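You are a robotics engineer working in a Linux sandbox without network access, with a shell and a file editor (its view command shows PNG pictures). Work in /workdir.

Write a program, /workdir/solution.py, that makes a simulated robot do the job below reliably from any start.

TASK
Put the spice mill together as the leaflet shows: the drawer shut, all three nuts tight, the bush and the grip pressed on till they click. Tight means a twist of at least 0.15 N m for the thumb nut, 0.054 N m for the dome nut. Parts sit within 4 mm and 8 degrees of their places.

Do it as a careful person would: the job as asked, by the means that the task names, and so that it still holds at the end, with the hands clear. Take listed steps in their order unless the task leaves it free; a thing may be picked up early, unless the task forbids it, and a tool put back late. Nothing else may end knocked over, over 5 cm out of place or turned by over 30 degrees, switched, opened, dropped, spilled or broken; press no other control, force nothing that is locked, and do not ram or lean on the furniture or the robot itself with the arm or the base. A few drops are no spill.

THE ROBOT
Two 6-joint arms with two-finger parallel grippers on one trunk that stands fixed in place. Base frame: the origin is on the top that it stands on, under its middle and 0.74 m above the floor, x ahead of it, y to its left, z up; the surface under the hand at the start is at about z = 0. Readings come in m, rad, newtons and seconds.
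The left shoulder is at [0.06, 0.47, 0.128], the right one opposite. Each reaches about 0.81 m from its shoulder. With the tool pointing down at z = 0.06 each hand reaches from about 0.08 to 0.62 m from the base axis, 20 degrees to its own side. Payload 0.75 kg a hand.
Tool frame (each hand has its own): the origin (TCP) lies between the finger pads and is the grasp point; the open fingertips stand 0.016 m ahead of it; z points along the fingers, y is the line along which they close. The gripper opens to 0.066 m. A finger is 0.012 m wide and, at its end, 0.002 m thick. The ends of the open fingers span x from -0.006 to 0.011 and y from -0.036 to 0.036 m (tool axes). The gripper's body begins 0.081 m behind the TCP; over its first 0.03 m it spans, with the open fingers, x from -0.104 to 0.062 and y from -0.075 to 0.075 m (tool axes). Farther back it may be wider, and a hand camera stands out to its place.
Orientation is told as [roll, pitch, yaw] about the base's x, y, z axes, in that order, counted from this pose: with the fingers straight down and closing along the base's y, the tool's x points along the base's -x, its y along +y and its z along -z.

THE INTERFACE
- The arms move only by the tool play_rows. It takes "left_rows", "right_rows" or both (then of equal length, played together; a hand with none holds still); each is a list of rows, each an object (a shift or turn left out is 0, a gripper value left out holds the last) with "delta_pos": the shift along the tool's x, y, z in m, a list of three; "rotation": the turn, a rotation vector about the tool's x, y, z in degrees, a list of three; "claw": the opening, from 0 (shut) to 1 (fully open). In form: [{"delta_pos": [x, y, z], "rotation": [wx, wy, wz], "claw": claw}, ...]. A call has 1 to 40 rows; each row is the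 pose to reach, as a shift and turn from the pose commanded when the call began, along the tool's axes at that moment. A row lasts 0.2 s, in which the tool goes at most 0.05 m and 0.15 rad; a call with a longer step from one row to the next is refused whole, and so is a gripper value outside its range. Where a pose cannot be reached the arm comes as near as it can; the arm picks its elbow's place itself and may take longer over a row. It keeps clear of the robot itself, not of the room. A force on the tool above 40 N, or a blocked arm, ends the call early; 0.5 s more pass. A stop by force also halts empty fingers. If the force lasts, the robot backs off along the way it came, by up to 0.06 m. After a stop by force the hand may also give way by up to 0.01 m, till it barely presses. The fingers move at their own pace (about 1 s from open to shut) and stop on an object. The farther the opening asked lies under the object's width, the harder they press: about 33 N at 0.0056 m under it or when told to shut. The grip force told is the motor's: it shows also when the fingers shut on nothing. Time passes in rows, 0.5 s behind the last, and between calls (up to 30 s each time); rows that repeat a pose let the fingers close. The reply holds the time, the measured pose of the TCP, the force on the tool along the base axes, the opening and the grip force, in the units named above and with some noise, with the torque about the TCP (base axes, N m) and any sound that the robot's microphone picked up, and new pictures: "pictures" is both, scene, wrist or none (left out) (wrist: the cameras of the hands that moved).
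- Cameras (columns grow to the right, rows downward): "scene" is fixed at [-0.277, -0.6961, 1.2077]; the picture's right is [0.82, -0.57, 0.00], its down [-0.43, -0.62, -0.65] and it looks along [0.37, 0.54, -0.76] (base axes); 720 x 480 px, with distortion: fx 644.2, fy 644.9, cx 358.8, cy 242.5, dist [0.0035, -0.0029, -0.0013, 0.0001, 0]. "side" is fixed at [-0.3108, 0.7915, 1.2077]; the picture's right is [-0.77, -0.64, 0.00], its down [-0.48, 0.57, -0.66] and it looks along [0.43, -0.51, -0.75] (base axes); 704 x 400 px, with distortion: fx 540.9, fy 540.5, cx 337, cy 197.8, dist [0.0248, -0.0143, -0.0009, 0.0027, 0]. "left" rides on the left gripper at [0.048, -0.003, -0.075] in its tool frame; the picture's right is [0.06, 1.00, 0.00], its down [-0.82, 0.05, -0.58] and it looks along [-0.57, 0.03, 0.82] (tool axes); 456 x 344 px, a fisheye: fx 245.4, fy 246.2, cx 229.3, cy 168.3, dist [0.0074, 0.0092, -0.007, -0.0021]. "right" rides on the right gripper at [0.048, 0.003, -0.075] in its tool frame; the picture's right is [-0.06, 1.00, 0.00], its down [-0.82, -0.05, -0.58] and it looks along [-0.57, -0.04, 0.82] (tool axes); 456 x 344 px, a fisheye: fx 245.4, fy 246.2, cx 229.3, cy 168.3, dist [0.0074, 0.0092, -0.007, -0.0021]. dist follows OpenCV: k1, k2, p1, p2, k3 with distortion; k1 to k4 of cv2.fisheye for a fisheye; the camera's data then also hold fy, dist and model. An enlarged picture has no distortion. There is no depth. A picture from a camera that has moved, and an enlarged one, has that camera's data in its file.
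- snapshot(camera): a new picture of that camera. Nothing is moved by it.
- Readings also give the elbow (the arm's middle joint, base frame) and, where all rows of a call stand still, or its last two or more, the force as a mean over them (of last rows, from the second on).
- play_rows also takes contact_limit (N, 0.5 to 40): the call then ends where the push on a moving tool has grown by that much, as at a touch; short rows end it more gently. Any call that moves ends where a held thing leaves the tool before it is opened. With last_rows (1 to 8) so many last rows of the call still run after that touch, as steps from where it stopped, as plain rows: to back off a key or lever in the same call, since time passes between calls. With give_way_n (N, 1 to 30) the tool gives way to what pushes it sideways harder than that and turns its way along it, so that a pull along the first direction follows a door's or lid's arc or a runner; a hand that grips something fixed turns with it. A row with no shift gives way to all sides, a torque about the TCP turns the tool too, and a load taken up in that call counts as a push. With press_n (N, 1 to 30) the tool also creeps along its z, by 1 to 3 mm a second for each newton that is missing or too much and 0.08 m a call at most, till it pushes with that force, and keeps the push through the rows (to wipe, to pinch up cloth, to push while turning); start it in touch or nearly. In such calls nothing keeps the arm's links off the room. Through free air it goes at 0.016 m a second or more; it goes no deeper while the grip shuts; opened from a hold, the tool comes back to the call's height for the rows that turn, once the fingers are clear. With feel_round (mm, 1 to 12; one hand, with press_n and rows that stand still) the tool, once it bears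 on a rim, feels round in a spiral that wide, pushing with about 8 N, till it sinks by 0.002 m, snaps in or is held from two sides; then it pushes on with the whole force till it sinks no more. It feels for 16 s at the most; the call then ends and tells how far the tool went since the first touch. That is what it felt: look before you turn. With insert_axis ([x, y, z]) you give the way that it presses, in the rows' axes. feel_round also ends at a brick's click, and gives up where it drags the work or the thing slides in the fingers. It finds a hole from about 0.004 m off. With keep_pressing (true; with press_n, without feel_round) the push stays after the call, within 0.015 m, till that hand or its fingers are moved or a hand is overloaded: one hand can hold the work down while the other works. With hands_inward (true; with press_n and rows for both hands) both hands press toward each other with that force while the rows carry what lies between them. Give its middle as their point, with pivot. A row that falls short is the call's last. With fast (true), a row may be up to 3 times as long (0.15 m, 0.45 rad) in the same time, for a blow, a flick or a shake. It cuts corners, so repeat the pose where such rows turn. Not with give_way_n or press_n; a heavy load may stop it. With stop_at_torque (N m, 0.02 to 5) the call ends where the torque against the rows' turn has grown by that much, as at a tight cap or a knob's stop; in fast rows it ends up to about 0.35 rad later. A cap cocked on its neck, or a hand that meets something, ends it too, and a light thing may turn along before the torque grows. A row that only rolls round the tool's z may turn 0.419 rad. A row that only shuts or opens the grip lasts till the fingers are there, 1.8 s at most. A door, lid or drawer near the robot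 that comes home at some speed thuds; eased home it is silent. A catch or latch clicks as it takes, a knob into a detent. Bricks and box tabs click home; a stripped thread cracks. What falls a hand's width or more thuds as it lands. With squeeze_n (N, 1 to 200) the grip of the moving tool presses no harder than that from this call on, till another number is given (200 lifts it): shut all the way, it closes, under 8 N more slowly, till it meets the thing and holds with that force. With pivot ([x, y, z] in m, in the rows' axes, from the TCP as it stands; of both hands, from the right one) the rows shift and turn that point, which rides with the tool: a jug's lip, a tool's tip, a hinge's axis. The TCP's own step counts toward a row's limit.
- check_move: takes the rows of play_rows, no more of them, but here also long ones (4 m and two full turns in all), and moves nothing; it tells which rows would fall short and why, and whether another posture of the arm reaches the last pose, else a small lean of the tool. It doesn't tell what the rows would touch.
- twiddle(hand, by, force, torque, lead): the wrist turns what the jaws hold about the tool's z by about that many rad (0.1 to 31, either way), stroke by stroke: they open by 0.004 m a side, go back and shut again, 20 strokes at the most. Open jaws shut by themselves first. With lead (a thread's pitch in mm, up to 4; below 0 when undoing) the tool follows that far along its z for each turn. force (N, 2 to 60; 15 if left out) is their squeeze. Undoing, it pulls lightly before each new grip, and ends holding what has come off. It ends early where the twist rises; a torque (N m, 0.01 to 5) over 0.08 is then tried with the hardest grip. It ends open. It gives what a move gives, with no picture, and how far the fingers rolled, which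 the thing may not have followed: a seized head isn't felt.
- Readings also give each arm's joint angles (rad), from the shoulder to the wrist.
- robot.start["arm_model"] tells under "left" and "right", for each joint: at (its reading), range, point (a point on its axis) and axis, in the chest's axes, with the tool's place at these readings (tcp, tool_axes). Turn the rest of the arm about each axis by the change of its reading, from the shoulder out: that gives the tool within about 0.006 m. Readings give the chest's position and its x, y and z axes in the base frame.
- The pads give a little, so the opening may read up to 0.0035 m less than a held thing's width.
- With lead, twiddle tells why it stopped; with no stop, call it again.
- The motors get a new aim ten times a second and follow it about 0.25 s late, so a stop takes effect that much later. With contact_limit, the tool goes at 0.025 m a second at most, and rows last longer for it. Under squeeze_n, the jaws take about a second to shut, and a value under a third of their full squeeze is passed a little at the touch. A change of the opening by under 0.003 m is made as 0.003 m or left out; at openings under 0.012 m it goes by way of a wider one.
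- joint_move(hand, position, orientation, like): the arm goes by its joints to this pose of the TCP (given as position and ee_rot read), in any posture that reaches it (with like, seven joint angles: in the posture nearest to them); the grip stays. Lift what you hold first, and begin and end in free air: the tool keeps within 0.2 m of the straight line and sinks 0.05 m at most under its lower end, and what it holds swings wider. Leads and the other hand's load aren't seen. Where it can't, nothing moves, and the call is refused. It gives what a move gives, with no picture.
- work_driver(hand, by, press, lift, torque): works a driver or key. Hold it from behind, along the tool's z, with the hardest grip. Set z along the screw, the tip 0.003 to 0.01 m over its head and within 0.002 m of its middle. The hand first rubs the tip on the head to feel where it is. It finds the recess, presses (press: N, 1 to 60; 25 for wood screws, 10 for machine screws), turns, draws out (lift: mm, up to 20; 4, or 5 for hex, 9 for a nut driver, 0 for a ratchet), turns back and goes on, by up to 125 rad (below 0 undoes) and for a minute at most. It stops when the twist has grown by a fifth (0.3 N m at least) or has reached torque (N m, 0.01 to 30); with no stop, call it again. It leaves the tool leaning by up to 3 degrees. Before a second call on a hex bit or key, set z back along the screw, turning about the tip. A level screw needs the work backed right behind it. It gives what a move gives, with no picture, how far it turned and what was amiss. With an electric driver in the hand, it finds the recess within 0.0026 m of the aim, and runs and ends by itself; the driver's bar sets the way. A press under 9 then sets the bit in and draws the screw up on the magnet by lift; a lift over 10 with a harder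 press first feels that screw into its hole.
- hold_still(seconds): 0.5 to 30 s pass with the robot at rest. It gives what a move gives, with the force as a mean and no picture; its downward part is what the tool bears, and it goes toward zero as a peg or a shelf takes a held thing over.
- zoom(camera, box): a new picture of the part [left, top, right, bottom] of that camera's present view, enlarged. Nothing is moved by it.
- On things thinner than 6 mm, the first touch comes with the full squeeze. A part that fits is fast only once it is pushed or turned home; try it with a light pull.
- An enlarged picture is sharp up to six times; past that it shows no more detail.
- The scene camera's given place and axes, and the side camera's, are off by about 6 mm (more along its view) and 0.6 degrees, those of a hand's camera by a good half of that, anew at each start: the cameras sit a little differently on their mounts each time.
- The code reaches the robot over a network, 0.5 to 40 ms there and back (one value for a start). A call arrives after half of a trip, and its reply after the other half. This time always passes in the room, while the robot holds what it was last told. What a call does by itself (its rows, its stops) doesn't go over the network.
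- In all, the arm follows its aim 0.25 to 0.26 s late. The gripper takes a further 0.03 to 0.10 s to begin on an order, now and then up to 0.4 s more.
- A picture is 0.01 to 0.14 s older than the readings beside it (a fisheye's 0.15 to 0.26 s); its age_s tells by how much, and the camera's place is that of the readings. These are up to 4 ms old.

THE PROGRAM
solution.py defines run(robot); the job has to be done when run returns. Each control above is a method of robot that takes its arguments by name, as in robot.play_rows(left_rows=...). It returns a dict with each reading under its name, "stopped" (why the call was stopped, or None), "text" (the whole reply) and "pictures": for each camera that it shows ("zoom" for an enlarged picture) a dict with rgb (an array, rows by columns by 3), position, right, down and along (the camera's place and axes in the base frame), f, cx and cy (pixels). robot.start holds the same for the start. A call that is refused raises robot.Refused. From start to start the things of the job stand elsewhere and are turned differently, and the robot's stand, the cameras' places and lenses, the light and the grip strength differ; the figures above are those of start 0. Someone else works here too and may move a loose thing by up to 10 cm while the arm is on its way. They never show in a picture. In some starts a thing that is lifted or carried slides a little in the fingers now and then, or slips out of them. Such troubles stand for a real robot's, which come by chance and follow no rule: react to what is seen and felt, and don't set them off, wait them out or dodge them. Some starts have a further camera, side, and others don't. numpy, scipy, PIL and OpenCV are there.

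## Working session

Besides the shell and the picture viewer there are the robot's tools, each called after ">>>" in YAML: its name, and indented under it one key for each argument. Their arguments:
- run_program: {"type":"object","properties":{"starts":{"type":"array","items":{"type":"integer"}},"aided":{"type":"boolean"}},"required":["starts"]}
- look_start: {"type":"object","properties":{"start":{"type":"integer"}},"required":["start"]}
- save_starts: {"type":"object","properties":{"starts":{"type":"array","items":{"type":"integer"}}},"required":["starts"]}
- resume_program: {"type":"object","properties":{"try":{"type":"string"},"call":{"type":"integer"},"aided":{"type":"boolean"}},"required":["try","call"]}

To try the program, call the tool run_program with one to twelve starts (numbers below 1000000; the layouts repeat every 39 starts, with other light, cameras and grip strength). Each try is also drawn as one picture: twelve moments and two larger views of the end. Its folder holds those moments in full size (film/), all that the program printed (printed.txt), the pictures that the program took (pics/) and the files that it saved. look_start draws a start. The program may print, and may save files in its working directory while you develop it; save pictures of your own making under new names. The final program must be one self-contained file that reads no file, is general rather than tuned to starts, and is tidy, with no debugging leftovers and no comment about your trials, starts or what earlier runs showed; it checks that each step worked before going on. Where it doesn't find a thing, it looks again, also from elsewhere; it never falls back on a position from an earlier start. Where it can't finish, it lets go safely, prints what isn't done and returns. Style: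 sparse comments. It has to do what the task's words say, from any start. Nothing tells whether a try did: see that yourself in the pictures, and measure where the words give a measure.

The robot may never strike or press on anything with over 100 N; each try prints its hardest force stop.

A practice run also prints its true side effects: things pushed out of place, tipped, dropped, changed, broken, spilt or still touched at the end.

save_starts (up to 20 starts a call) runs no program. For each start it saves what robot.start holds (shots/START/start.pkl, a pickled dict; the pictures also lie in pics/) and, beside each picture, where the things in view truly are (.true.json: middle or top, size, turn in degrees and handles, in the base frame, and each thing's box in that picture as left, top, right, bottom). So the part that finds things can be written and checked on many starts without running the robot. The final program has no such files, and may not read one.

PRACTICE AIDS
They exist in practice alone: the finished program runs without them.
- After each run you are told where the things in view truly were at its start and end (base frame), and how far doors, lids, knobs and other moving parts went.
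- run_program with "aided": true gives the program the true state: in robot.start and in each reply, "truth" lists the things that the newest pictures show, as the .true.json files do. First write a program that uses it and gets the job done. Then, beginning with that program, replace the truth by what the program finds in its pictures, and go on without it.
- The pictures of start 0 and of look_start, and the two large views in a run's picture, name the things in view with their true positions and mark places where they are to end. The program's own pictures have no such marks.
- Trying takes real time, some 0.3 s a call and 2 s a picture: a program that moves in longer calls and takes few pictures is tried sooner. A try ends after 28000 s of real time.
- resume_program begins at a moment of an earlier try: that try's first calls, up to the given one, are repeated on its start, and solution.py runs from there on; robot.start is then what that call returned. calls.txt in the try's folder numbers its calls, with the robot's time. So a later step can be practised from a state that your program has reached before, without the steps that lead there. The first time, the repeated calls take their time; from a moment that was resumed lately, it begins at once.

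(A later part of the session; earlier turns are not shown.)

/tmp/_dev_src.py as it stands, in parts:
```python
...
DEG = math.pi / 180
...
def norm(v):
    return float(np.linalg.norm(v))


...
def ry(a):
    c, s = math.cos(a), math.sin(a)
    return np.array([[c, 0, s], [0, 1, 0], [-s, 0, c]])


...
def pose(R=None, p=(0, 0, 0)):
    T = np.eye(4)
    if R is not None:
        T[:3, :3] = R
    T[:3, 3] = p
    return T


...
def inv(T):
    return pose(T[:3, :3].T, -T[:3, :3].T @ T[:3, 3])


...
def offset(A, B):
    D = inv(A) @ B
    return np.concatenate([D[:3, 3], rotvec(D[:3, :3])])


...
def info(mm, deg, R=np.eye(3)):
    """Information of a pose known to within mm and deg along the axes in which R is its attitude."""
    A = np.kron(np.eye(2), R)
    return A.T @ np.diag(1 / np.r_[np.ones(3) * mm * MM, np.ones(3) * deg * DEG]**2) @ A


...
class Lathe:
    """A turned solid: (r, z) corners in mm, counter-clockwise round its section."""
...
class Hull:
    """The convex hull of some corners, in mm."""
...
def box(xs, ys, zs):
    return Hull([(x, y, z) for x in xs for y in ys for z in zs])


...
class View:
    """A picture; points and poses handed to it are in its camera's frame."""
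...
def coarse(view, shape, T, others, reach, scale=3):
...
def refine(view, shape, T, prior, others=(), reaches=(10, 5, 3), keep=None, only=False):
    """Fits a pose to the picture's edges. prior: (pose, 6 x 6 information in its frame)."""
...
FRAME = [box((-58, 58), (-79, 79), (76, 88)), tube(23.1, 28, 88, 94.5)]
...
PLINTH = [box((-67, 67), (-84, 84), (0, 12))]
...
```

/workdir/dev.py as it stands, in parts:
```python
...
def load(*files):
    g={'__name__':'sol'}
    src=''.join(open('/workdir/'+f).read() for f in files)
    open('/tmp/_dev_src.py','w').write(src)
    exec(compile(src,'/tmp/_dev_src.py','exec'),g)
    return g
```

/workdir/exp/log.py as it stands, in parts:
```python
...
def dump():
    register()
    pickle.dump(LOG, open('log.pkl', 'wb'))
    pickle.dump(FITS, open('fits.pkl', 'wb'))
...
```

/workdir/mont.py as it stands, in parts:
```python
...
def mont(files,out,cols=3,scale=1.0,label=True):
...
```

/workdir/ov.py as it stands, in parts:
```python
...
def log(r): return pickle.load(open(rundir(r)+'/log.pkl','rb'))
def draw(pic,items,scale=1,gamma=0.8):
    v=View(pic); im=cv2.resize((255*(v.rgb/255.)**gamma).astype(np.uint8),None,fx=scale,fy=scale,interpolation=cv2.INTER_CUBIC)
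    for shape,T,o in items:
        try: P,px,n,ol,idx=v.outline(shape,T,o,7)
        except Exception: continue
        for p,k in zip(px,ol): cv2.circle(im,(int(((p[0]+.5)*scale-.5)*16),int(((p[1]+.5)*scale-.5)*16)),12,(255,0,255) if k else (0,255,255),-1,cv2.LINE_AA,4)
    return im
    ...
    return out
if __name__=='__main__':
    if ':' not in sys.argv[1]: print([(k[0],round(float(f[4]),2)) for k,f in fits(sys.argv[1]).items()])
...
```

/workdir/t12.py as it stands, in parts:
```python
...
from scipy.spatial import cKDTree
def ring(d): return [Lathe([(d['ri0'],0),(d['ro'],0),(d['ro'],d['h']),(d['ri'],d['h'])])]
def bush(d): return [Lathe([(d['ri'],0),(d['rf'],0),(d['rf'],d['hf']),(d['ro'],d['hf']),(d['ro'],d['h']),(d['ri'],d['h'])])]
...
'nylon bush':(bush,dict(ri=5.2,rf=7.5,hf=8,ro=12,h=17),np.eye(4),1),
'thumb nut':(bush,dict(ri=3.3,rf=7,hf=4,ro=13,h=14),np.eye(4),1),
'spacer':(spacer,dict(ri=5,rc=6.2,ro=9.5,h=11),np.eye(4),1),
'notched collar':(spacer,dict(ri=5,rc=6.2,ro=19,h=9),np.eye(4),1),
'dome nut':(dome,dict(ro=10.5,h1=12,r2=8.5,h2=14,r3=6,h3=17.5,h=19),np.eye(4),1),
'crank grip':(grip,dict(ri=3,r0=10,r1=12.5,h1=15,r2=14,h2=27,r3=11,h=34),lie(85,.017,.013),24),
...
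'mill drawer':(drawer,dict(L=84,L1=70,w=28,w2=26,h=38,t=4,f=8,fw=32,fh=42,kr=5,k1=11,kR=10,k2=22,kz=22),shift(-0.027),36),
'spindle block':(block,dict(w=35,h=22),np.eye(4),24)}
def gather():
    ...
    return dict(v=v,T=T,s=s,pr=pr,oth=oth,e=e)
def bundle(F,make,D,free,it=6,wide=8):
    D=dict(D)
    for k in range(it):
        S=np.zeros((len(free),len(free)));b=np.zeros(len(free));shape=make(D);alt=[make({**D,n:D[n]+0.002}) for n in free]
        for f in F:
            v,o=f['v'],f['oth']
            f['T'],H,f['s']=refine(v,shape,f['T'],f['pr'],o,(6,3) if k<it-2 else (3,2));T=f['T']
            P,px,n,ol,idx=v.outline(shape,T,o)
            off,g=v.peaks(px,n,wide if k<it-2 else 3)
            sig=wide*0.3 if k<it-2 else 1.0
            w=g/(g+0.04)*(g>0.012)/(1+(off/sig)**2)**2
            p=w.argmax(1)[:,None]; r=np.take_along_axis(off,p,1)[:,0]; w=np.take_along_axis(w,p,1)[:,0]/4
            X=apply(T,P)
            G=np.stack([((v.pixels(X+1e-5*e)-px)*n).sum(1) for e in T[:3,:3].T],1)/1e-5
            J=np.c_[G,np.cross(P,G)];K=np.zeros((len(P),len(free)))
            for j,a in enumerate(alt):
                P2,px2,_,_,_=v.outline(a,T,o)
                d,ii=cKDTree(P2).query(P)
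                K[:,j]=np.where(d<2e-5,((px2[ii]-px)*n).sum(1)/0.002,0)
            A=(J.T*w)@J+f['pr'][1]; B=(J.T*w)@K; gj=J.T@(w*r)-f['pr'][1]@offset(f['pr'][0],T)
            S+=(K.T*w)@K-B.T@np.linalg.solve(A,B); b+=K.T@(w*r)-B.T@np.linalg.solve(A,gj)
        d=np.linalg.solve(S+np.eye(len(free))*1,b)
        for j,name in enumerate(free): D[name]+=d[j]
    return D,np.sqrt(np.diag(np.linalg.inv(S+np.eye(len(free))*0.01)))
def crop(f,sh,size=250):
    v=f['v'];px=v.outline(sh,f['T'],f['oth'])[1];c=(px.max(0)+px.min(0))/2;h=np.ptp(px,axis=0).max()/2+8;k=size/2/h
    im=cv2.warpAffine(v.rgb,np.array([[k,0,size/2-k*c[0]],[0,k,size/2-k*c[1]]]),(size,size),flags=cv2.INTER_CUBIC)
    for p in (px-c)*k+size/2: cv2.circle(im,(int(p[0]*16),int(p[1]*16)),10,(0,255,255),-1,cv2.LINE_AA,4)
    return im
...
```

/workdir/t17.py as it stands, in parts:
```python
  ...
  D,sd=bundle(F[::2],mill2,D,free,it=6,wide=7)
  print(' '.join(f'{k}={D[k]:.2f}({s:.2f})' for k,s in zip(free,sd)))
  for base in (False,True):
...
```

View /workdir/v/a.png

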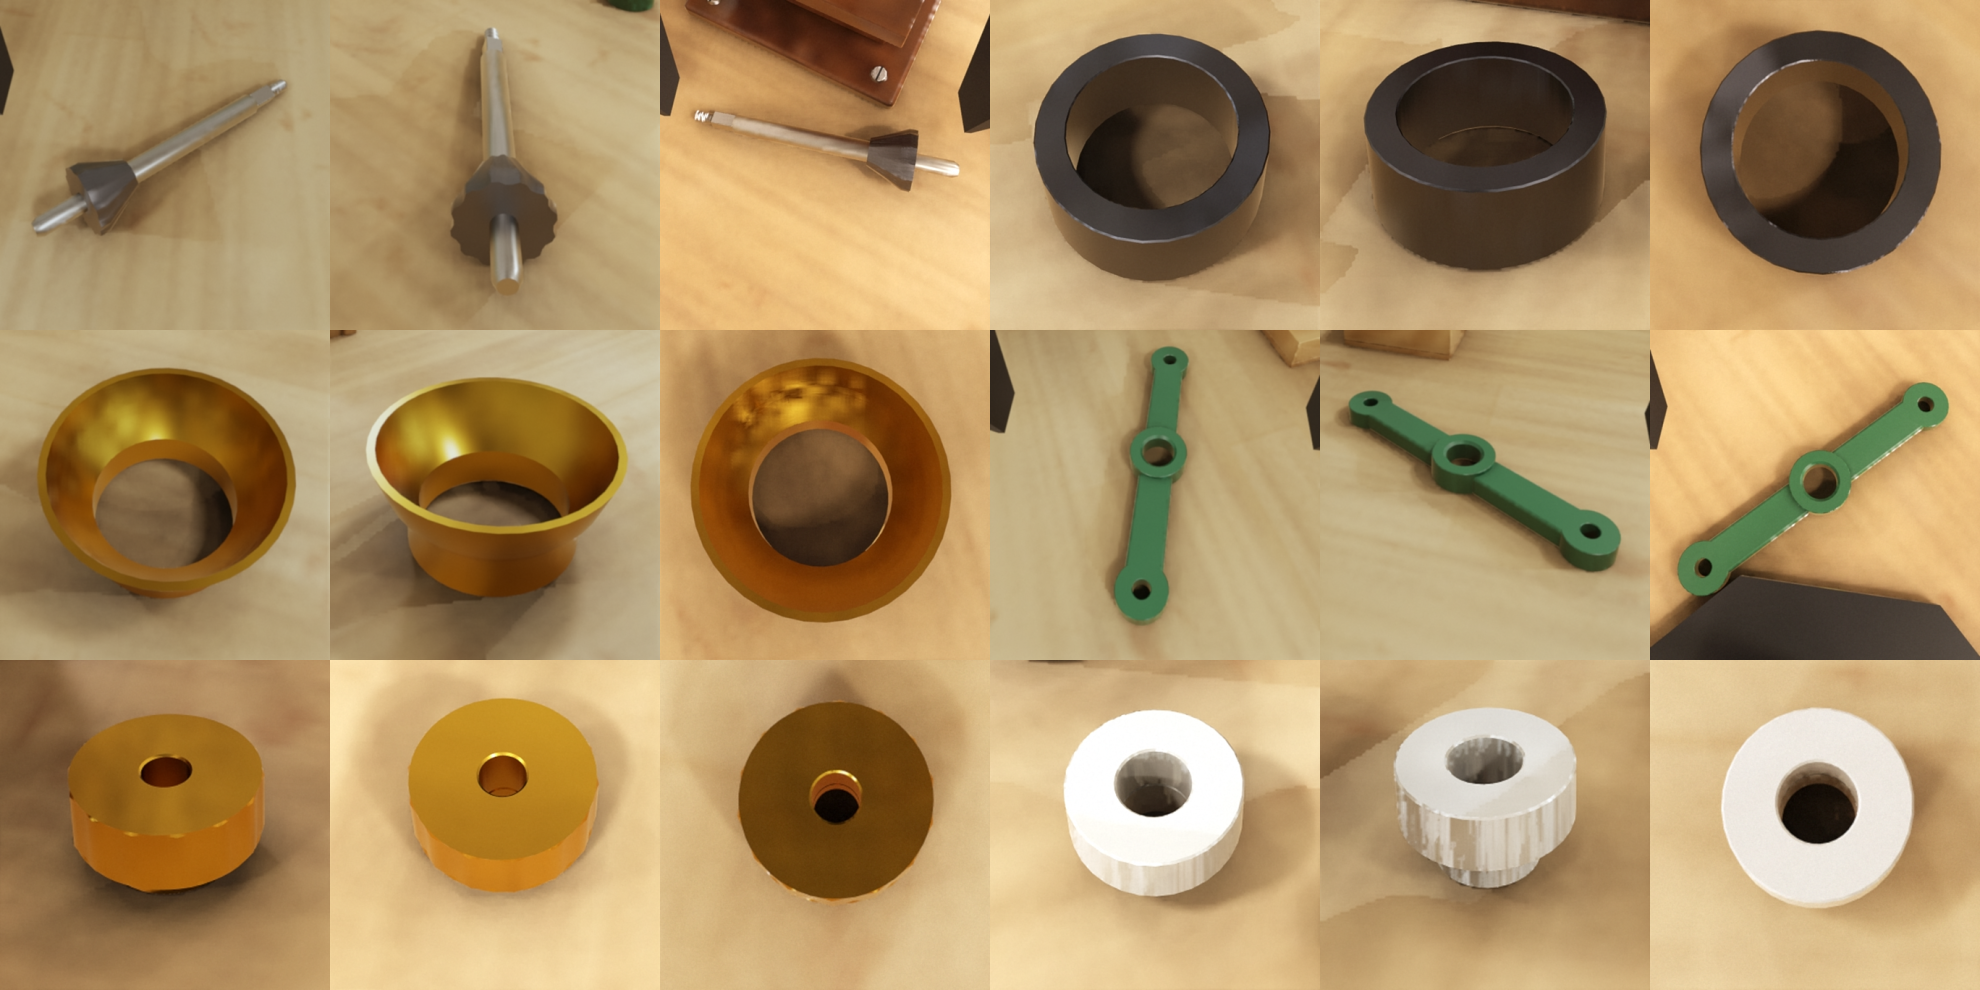

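View /workdir/v/b.png

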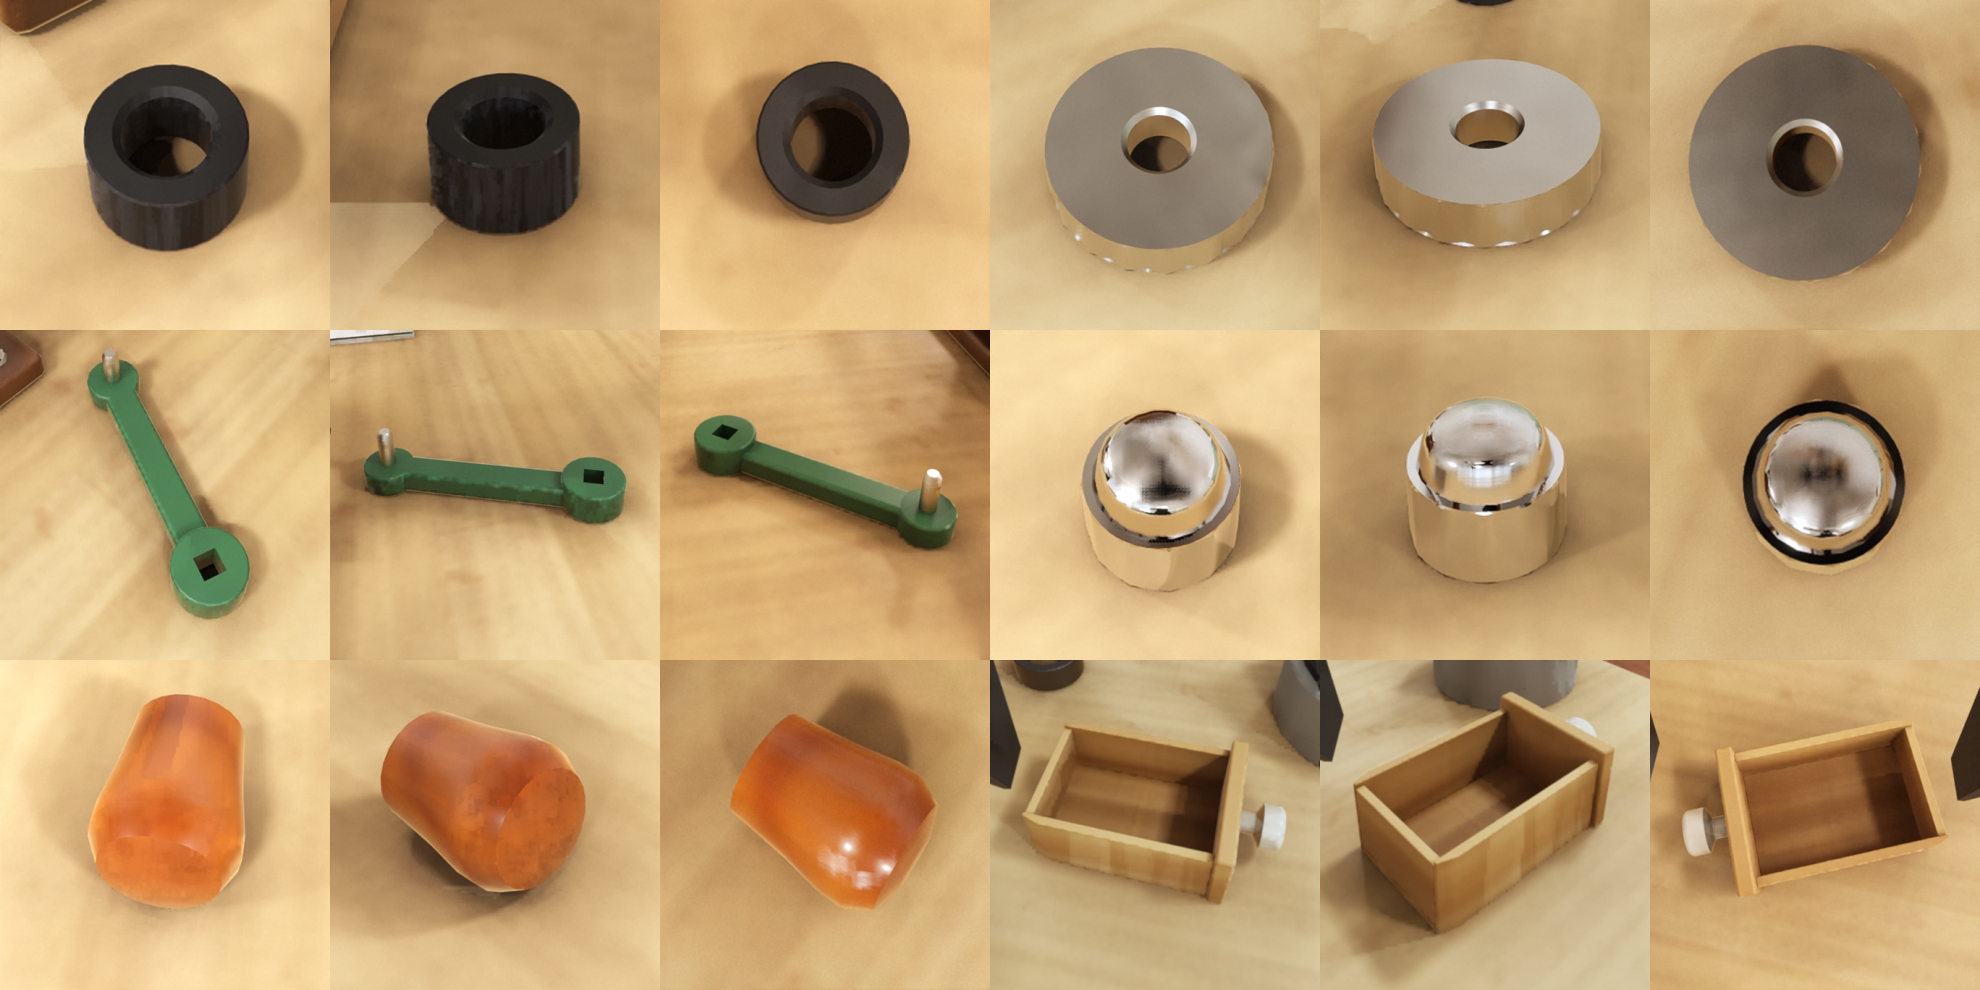

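```bash
cd /workdir && cat > t19.py <<'E'
from ov import *
from scipy.spatial import cKDTree
src=open('t12.py').read()
exec(src[src.index('def ring'):src.index('lie=')]); exec(src[src.index('def bundle'):src.index('def crop')])
def drawer(d):
    L,w,h,t,w2=d['L'],d['w'],d['h'],d['t'],d['w2']
    s=[box((-d['f'],0),(-d['fw'],d['fw']),(d['f0'],d['fh'])),box((L-d['tb'],L),(-w2,w2),(0,h)),box((0,L),(-w2,w2),(0,d['b']))]
    s+=[box((0,d['L1']),(g*(w-t),g*w),(0,h)) for g in (1,-1)]
    s+=[Hull([(x,g*(y-k),z) for x,y in ((d['L1'],w),(L,w2)) for k in (0,t) for z in (0,h)]) for g in (1,-1)]
    s.append(Lathe([(0,0),(d['kr'],0),(d['kr'],d['k1']),(d['kR'],d['k1']),(d['kR'],d['k2']),(0,d['k2'])],(-d['f'],0,d['kz']),ry(-90*DEG)))
    return s
M={'ring':(ring,dict(ri0=16.4,ri=16.4,ro=22.4,h=18.7)),
'bush':(bush,dict(ri=5.25,rf=7.5,hf=7.7,ro=12.5,h=16.6)),
'thumb nut':(bush,dict(ri=3.4,rf=7,hf=4.4,ro=13.35,h=14)),
'spacer':(spacer,dict(ri=5.5,rc=6.5,ro=9.95,h=11)),
'collar':(spacer,dict(ri=5.55,rc=6.55,ro=19.85,h=8.6)),
'dome nut':(dome,dict(ro=10.76,h1=12,r2=8.9,h2=14,r3=6,h3=17.5,h=19)),
'grip':(grip,dict(ri=2.8,r0=10.5,r1=12.6,h1=15,r2=13.9,h2=26.7,r3=11.2,h=33.1)),
'hopper':(hopper,dict(ri=22.8,rn=25,hn=15,ro=39.2,rt=36.6,hi=15,h=35.3)),
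'bridge':(bridge,dict(rc=7.85,rm=13.9,hm=10.8,rh=3.64,re=10.9,h=9.2,x=62,w=7.25)),
'crank':(crank,dict(a=3.7,rm=11.9,hm=11,x=80.4,re=9.9,w=5.55,h=7.8,rp=2.95,hp=23.6)),
'spindle':(spindle,dict(rp=3.25,z1=20.7,rc=14.7,rc2=6.9,z2=42.7,rs=4.67,z3=116.3,rq=3.7,z4=126.4,rt=3.1,L=136.5)),
'drawer':(drawer,dict(L=83.6,L1=70,w=27.4,w2=25.7,h=38.4,t=3.8,tb=3.8,b=3,f=7.8,f0=0,fw=32.3,fh=42.5,kr=4.9,k1=11,kR=10,k2=21.6,kz=22.3)),
'spindle block':(block,dict(w=35,h=22))}
def shrink(pic,k):
    if k>=1: return pic
    n=int(round(456*k)); k=n/456
    return {**pic,'rgb':cv2.resize(pic['rgb'],(n,n),interpolation=cv2.INTER_AREA),'f':pic['f']*k,'cx':(pic['cx']+.5)*k-.5,'cy':(pic['cy']+.5)*k-.5}
L=[dict(l,run=r) for r in ('016_start0','016_start19','016_start35') for l in log(r) if l['tag']=='part']
def views(name,D,res=4.5):
    make=M[name][0]; F=[]
    for l in L:
        if l['name']!=name or (name=='hopper' and '35' in l['run']): continue
        T0=inv(l['cam'])@l['T']; v=View(shrink(l['pic'],res/(l['pic']['f']/1000/norm(T0[:3,3]))))
        lie=name in('spindle','grip'); oth=[l['hand'],(FRAME+PLINTH,inv(l['cam']))]
        pr=(T0,info(np.array([5,5,3 if lie else 0.3]),np.array([3,3,3] if lie else [0.2,0.2,3]),l['T'][:3,:3]))
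        T=pose(T0[:3,:3],coarse(v,make(D),T0,oth,12,2)[0][:3,3])
        T,H,s=refine(v,make(D),T,pr,oth,(10,6,4,3))
        F.append(dict(v=v,T=T,s=s,pr=pr,oth=oth,l=l))
    return F
if __name__=='__main__':
    ims=[];OUT={}
    for name in sys.argv[1:] or M:
        make,D=M[name]; F=views(name,D); s0=np.array([f['s'] for f in F])
        D,sd=bundle(F,make,D,list(D),it=7,wide=7); OUT[name]=D
        print(name,len(F),'%.2f->%.2f min %.2f'%(s0.mean(),np.mean([f['s'] for f in F]),min(f['s'] for f in F)),' '.join(f'{k}={D[k]:.2f}'+(f'({s:.1f})' if s>0.15 else '') for k,s in zip(D,sd)))
        W=np.array([offset(f['l']['T'],f['l']['cam']@f['T']) for f in F])*[1e3,1e3,1e3,57.3,57.3,57.3]; print('    vs truth mean',W.mean(0),'sd',W.std(0))
        for f in F[:2]: ims.append(cv2.resize(draw(f['v'].__dict__.get('pic',None) or shrink(f['l']['pic'],f['v'].w/456),[(make(D),f['T'],f['oth'])],380/f['v'].w),(380,380)))
    pickle.dump(OUT,open('v/dims.pkl','wb')); mont(ims,'v/a.png',5,1,False)
E
time python3 t19.py
```

```text
ring 11 0.12->0.32 min 0.18 ri0=16.97 ri=16.90 ro=23.11 h=18.76
    vs truth mean [ 0.96 -0.53  0.07  0.02 -0.02  0.24] sd [0.79 0.65 0.14 0.04 0.03 0.67]
bush 9 0.38->0.37 min 0.27 ri=5.32 rf=7.51(0.2) hf=7.65(0.2) ro=12.63 h=16.45(0.2)
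    vs truth mean [ 0.75 -0.33  0.01 -0.   -0.   -0.  ] sd [0.88 1.98 0.05 0.01 0.01 0.01]
thumb nut 18 0.37->0.36 min 0.21 ri=3.43 rf=7.64(0.5) hf=5.99(0.5) ro=13.28 h=15.08(0.4)
    vs truth mean [0.58 0.43 0.01 0.   0.   0.06] sd [1.03 1.43 0.06 0.01 0.01 0.16]
spacer 11 0.32->0.36 min 0.22 ri=5.60 rc=6.61 ro=10.05 h=11.18
    vs truth mean [ 1.31 -0.45 -0.    0.    0.    0.  ] sd [1.51 1.13 0.02 0.01 0.01 0.  ]
collar 10 0.25->0.31 min 0.11 ri=5.68 rc=6.67 ro=20.06 h=8.55
    vs truth mean [-1.05 -1.07  0.03 -0.01  0.   -0.14] sd [1.63 1.63 0.11 0.04 0.02 1.3 ]
dome nut 12 0.34->0.28 min 0.20 ro=10.82 h1=12.04 r2=8.98 h2=14.18(0.2) r3=6.62(0.4) h3=17.54(0.4) h=19.00(10.0)
    vs truth mean [-0.67 -0.1   0.    0.   -0.    0.  ] sd [1.49 1.39 0.04 0.   0.   0.  ]
grip 11 0.32->0.34 min 0.27 ri=2.80(10.0) r0=10.95 r1=12.15(0.2) h1=12.94(1.7) r2=14.12 h2=25.90(0.3) r3=11.22 h=32.86(0.2)
    vs truth mean [-0.94  0.4  -1.93 -0.   -0.47  0.  ] sd [0.86 0.8  1.49 0.57 0.37 0.  ]
hopper 7 0.37->0.37 min 0.21 ri=23.66 rn=24.68 hn=15.88(0.4) ro=38.78 rt=36.25 hi=15.22(0.2) h=36.20(0.2)
    vs truth mean [ 0.55 -1.04  0.01 -0.04 -0.03 -0.03] sd [0.87 1.09 0.11 0.03 0.04 1.2 ]
bridge 7 0.27->0.26 min 0.14 rc=7.77 rm=14.03 hm=10.03(0.2) rh=3.74 re=10.98 h=8.22 x=62.55 w=7.59
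    vs truth mean [-0.59 -0.17  0.01  0.    0.02  0.01] sd [0.55 1.07 0.05 0.01 0.01 0.3 ]
crank 10 0.30->0.29 min 0.19 a=2.89 rm=12.00 hm=11.10 x=80.84 re=9.96 w=5.62 h=7.72 rp=2.99 hp=23.67
    vs truth mean [-0.6  -1.07  0.02 -0.   -0.01 -0.05] sd [1.27 1.44 0.05 0.01 0.03 0.33]
spindle 12 0.24->0.27 min 0.14 rp=3.54 z1=21.19 rc=14.83 rc2=6.90 z2=43.19(0.2) rs=4.93 z3=115.76(0.6) rq=4.48 z4=125.88(0.6) rt=2.90 L=136.34(0.7)
    vs truth mean [-0.07 -0.79 -0.31 -0.14 -0.26  0.  ] sd [0.65 2.06 0.68 1.24 0.55 0.  ]
drawer 12 0.19->0.19 min 0.13 L=84.43 L1=71.56(0.2) w=27.53 w2=26.03 h=37.10 t=3.92 tb=3.80 b=2.31(0.3) f=7.77 f0=0.57(0.3) fw=32.58 fh=42.31(0.2) kr=4.77(0.2) k1=11.09 kR=10.09 k2=20.92 kz=22.05(0.3)
    vs truth mean [-0.19  0.61  0.03  0.02 -0.03  0.1 ] sd [1.27 1.75 0.1  0.04 0.05 0.44]
spindle block 12 0.42->0.36 min 0.17 w=35.08 h=22.07
    vs truth mean [ 0.2   0.29  0.03 -0.    0.   -0.01] sd [0.74 0.68 0.19 0.05 0.03 0.16]
real	1m9.153s
user	1m9.124s
sys	0m0.208s
```

```bash
cd /workdir && ls shots/0 shots/0/* | head -20; python3 - <<'E'
import glob,json,collections,numpy as np
S=collections.defaultdict(set)
for f in glob.glob('shots/*/pics/*.true.json')+glob.glob('shots/*/*.true.json'):
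    d=json.load(open(f)); d=d if isinstance(d,list) else d.get('things',d)
    for t in d: S[t['name']].add(tuple(t['size']))
for k,v in S.items():
    if 'jar' not in k: print(k,len(v),np.min(list(v),0),np.max(list(v),0))
E
```

```text
shots/0/start.pkl

shots/0:
pics
start.pkl

shots/0/pics:
000_left.json
000_left.png
000_left.true.json
000_right.json
000_right.png
000_right.true.json
000_scene.json
000_scene.png
000_scene.true.json
000_side.json
000_side.png
000_side.true.json
mill drawer 1 [0.064 0.114 0.042] [0.064 0.114 0.042]
grinding spindle 1 [0.03  0.03  0.137] [0.03  0.03  0.137]
grinding ring 1 [0.046 0.044 0.019] [0.046 0.044 0.019]
brass hopper 1 [0.079 0.079 0.035] [0.079 0.079 0.035]
mill bridge 1 [0.146 0.027 0.011] [0.146 0.027 0.011]
spacer 1 [0.02  0.019 0.011] [0.02  0.019 0.011]
notched collar 1 [0.04  0.038 0.009] [0.04  0.038 0.009]
mill crank 1 [0.102 0.024 0.024] [0.102 0.024 0.024]
thumb nut 1 [0.027 0.026 0.014] [0.027 0.026 0.014]
nylon bush 1 [0.025 0.024 0.017] [0.025 0.024 0.017]
dome nut 1 [0.022 0.021 0.019] [0.022 0.021 0.019]
crank grip 1 [0.028 0.028 0.034] [0.028 0.028 0.034]
spindle block 1 [0.07  0.07  0.022] [0.07  0.07  0.022]
leaflet 1 [0.42  0.193 0.265] [0.42  0.193 0.265]
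```

View /workdir/v/a.png

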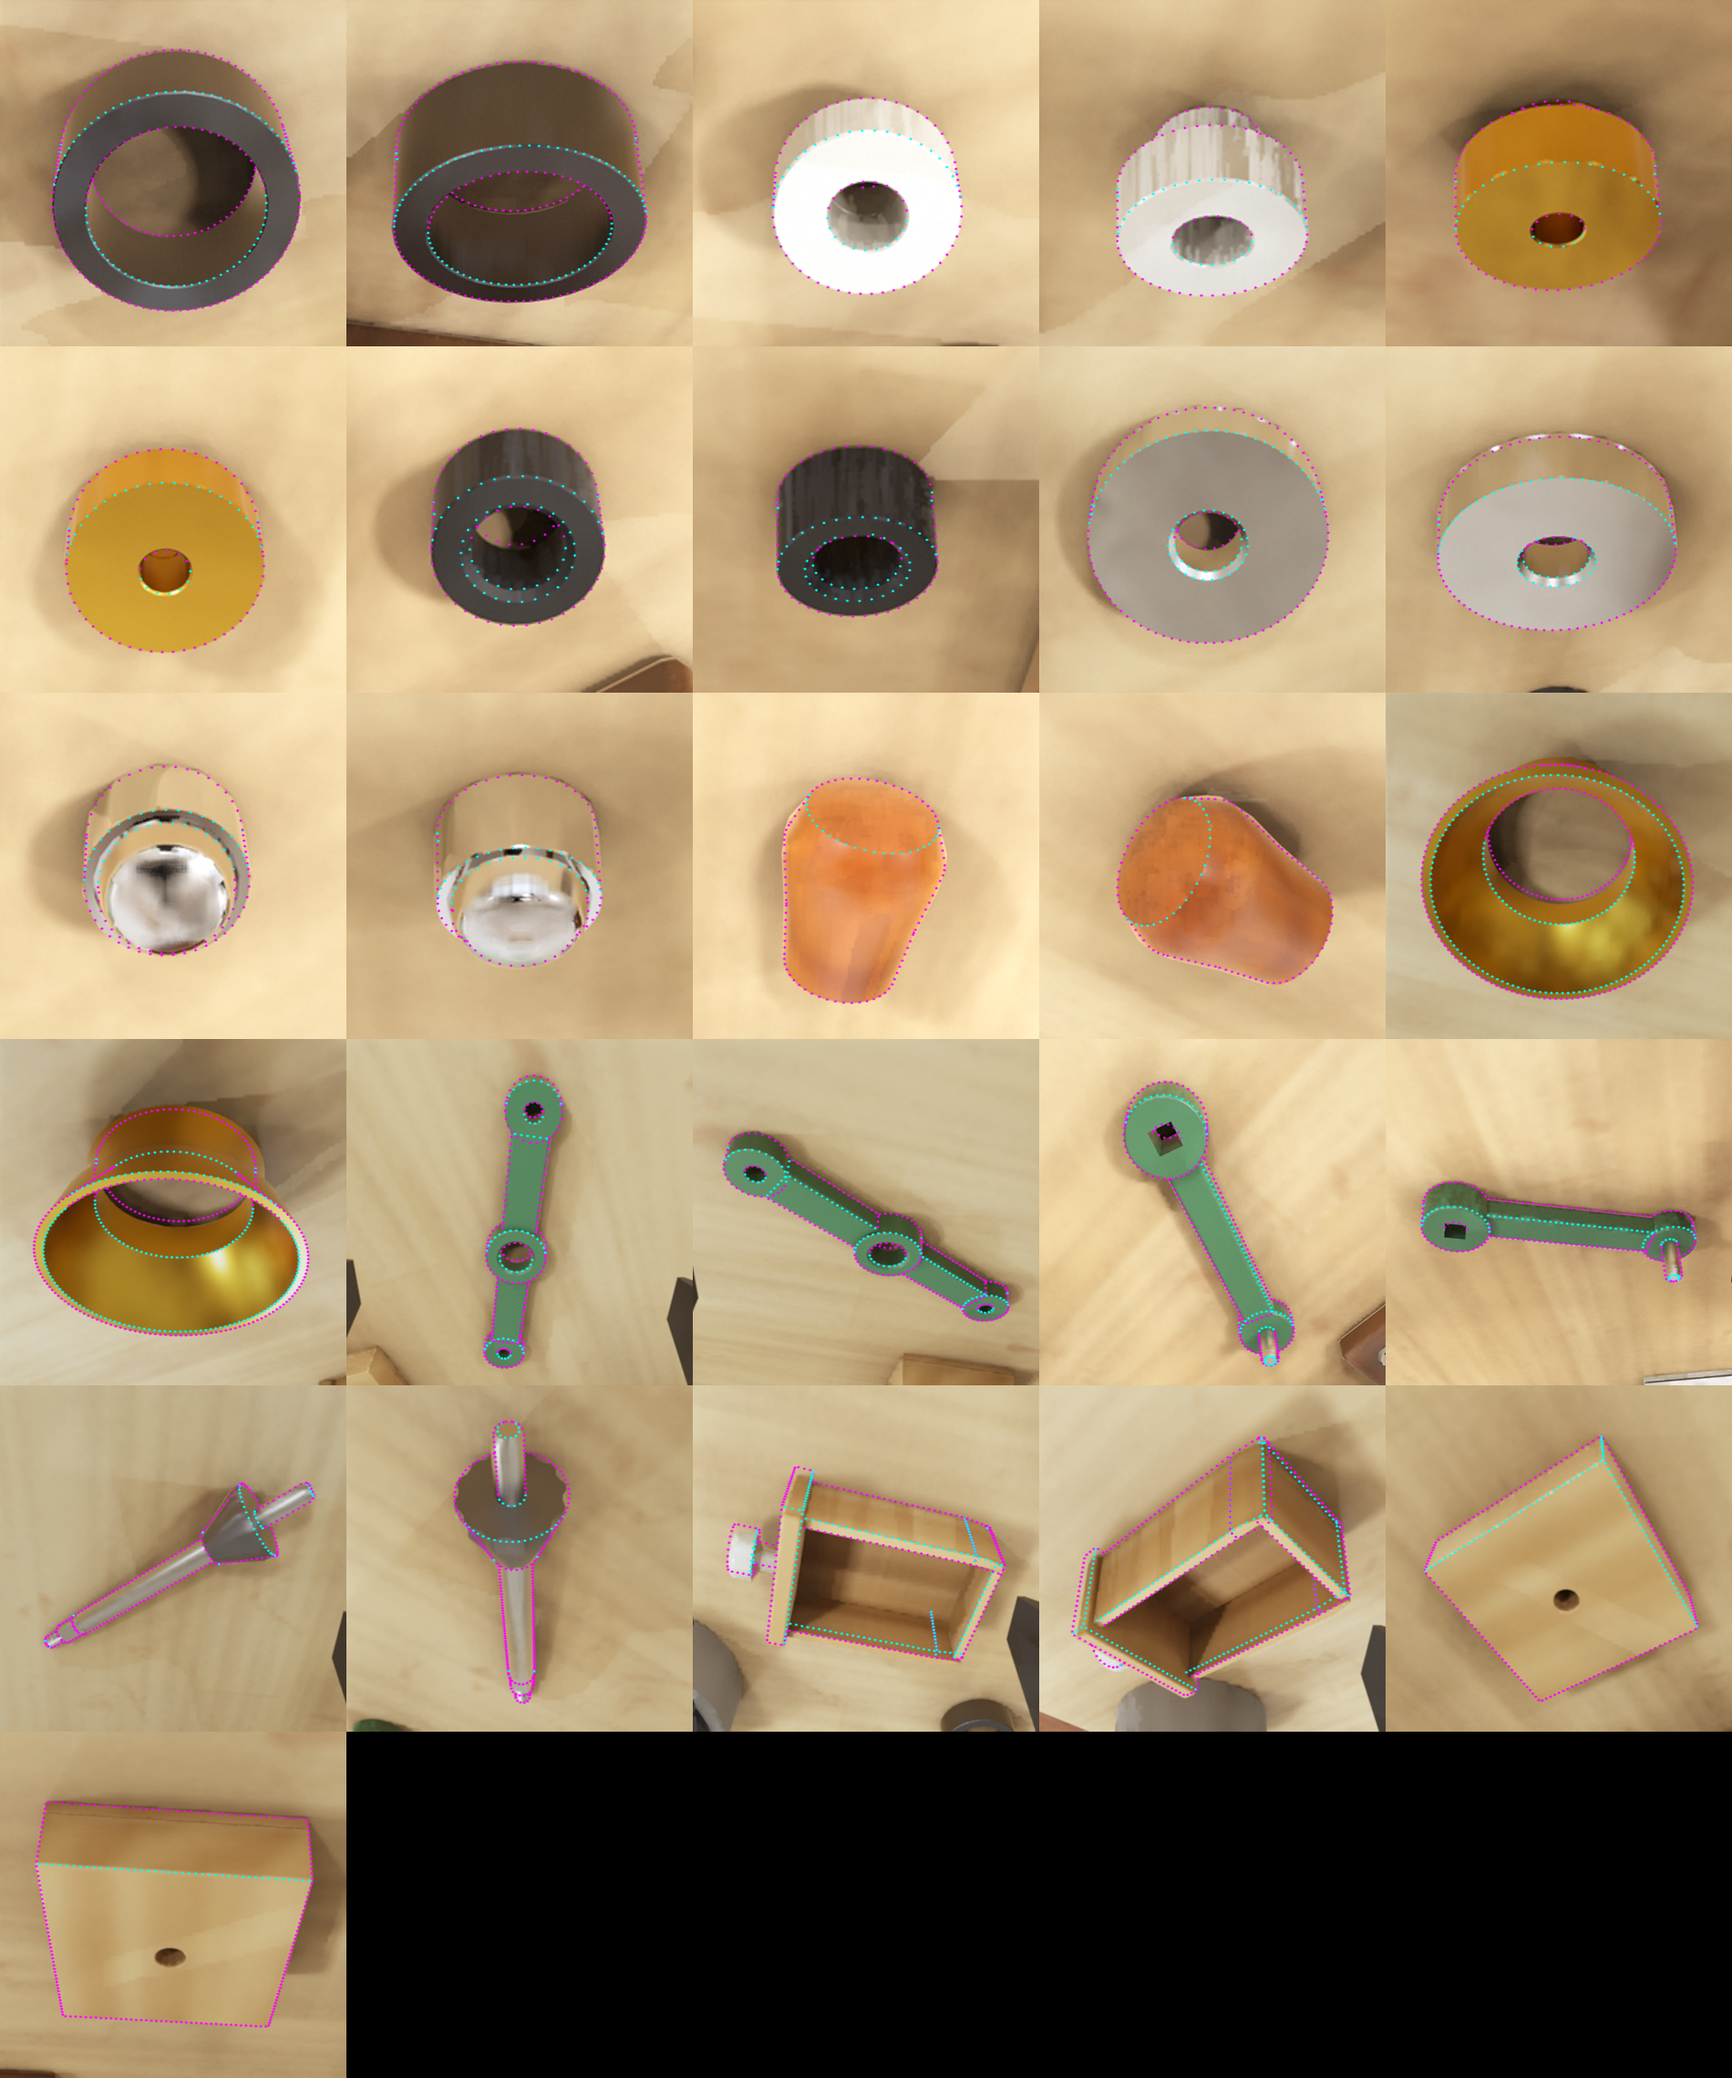

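```bash
cd /workdir && cat > t20.py <<'E'
from t19 import *
for name,fix in (('hopper',dict(h=35.2,ro=39.3,rn=25.8,ri=23.5)),('bridge',dict(x=62,re=11)),('thumb nut',dict(h=14)),('spindle',dict(L=137)),('crank',dict(x=80,a=3.7)),('grip',dict(h=34))):
    make,D=M[name]; D={**D,**fix}; F=views(name,D); free=[k for k in D if k not in fix or k in('rn','ri')]
    D,sd=bundle(F,make,D,free,it=7,wide=7)
    print(name,'%.2f'%np.mean([f['s'] for f in F]),' '.join(f'{k}={D[k]:.2f}'+(f'({s:.1f})' if s>0.15 else '') for k,s in zip(free,sd)))
    if name in('grip','spindle'): print(np.array([[*(f['l']['cam']@f['T'])[2,2:]] for f in F]).mean(0)*[57.3,1000], F[0]['l']['T'][2,2:]*[57.3,1000])
E
python3 t20.py
```

```text
hopper 0.34 ri=23.93 rn=26.20(0.2) hn=14.20(0.4) rt=36.64 hi=13.98
bridge 0.25 rc=7.76 rm=13.91 hm=10.63(0.2) rh=3.74 h=8.74 w=7.54
thumb nut 0.35 ri=3.39 rf=7.00(10.0) hf=4.80 ro=13.40
spindle 0.27 rp=3.55 z1=21.15 rc=14.73 rc2=6.91 z2=43.24 rs=4.95 z3=115.96(0.2) rq=4.49 z4=126.28(0.2) rt=2.87
[-6.08 17.84] [-5.99 17.66]
crank 0.25 rm=11.91 hm=11.90 re=9.91 w=5.58 h=8.32 rp=2.98 hp=24.11
grip 0.29 ri=2.80(10.0) r0=11.14 r1=12.59(0.3) h1=13.77(2.6) r2=14.47 h2=26.64(0.2) r3=11.50
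[5.52 9.27] [ 4.99 11.52]
```

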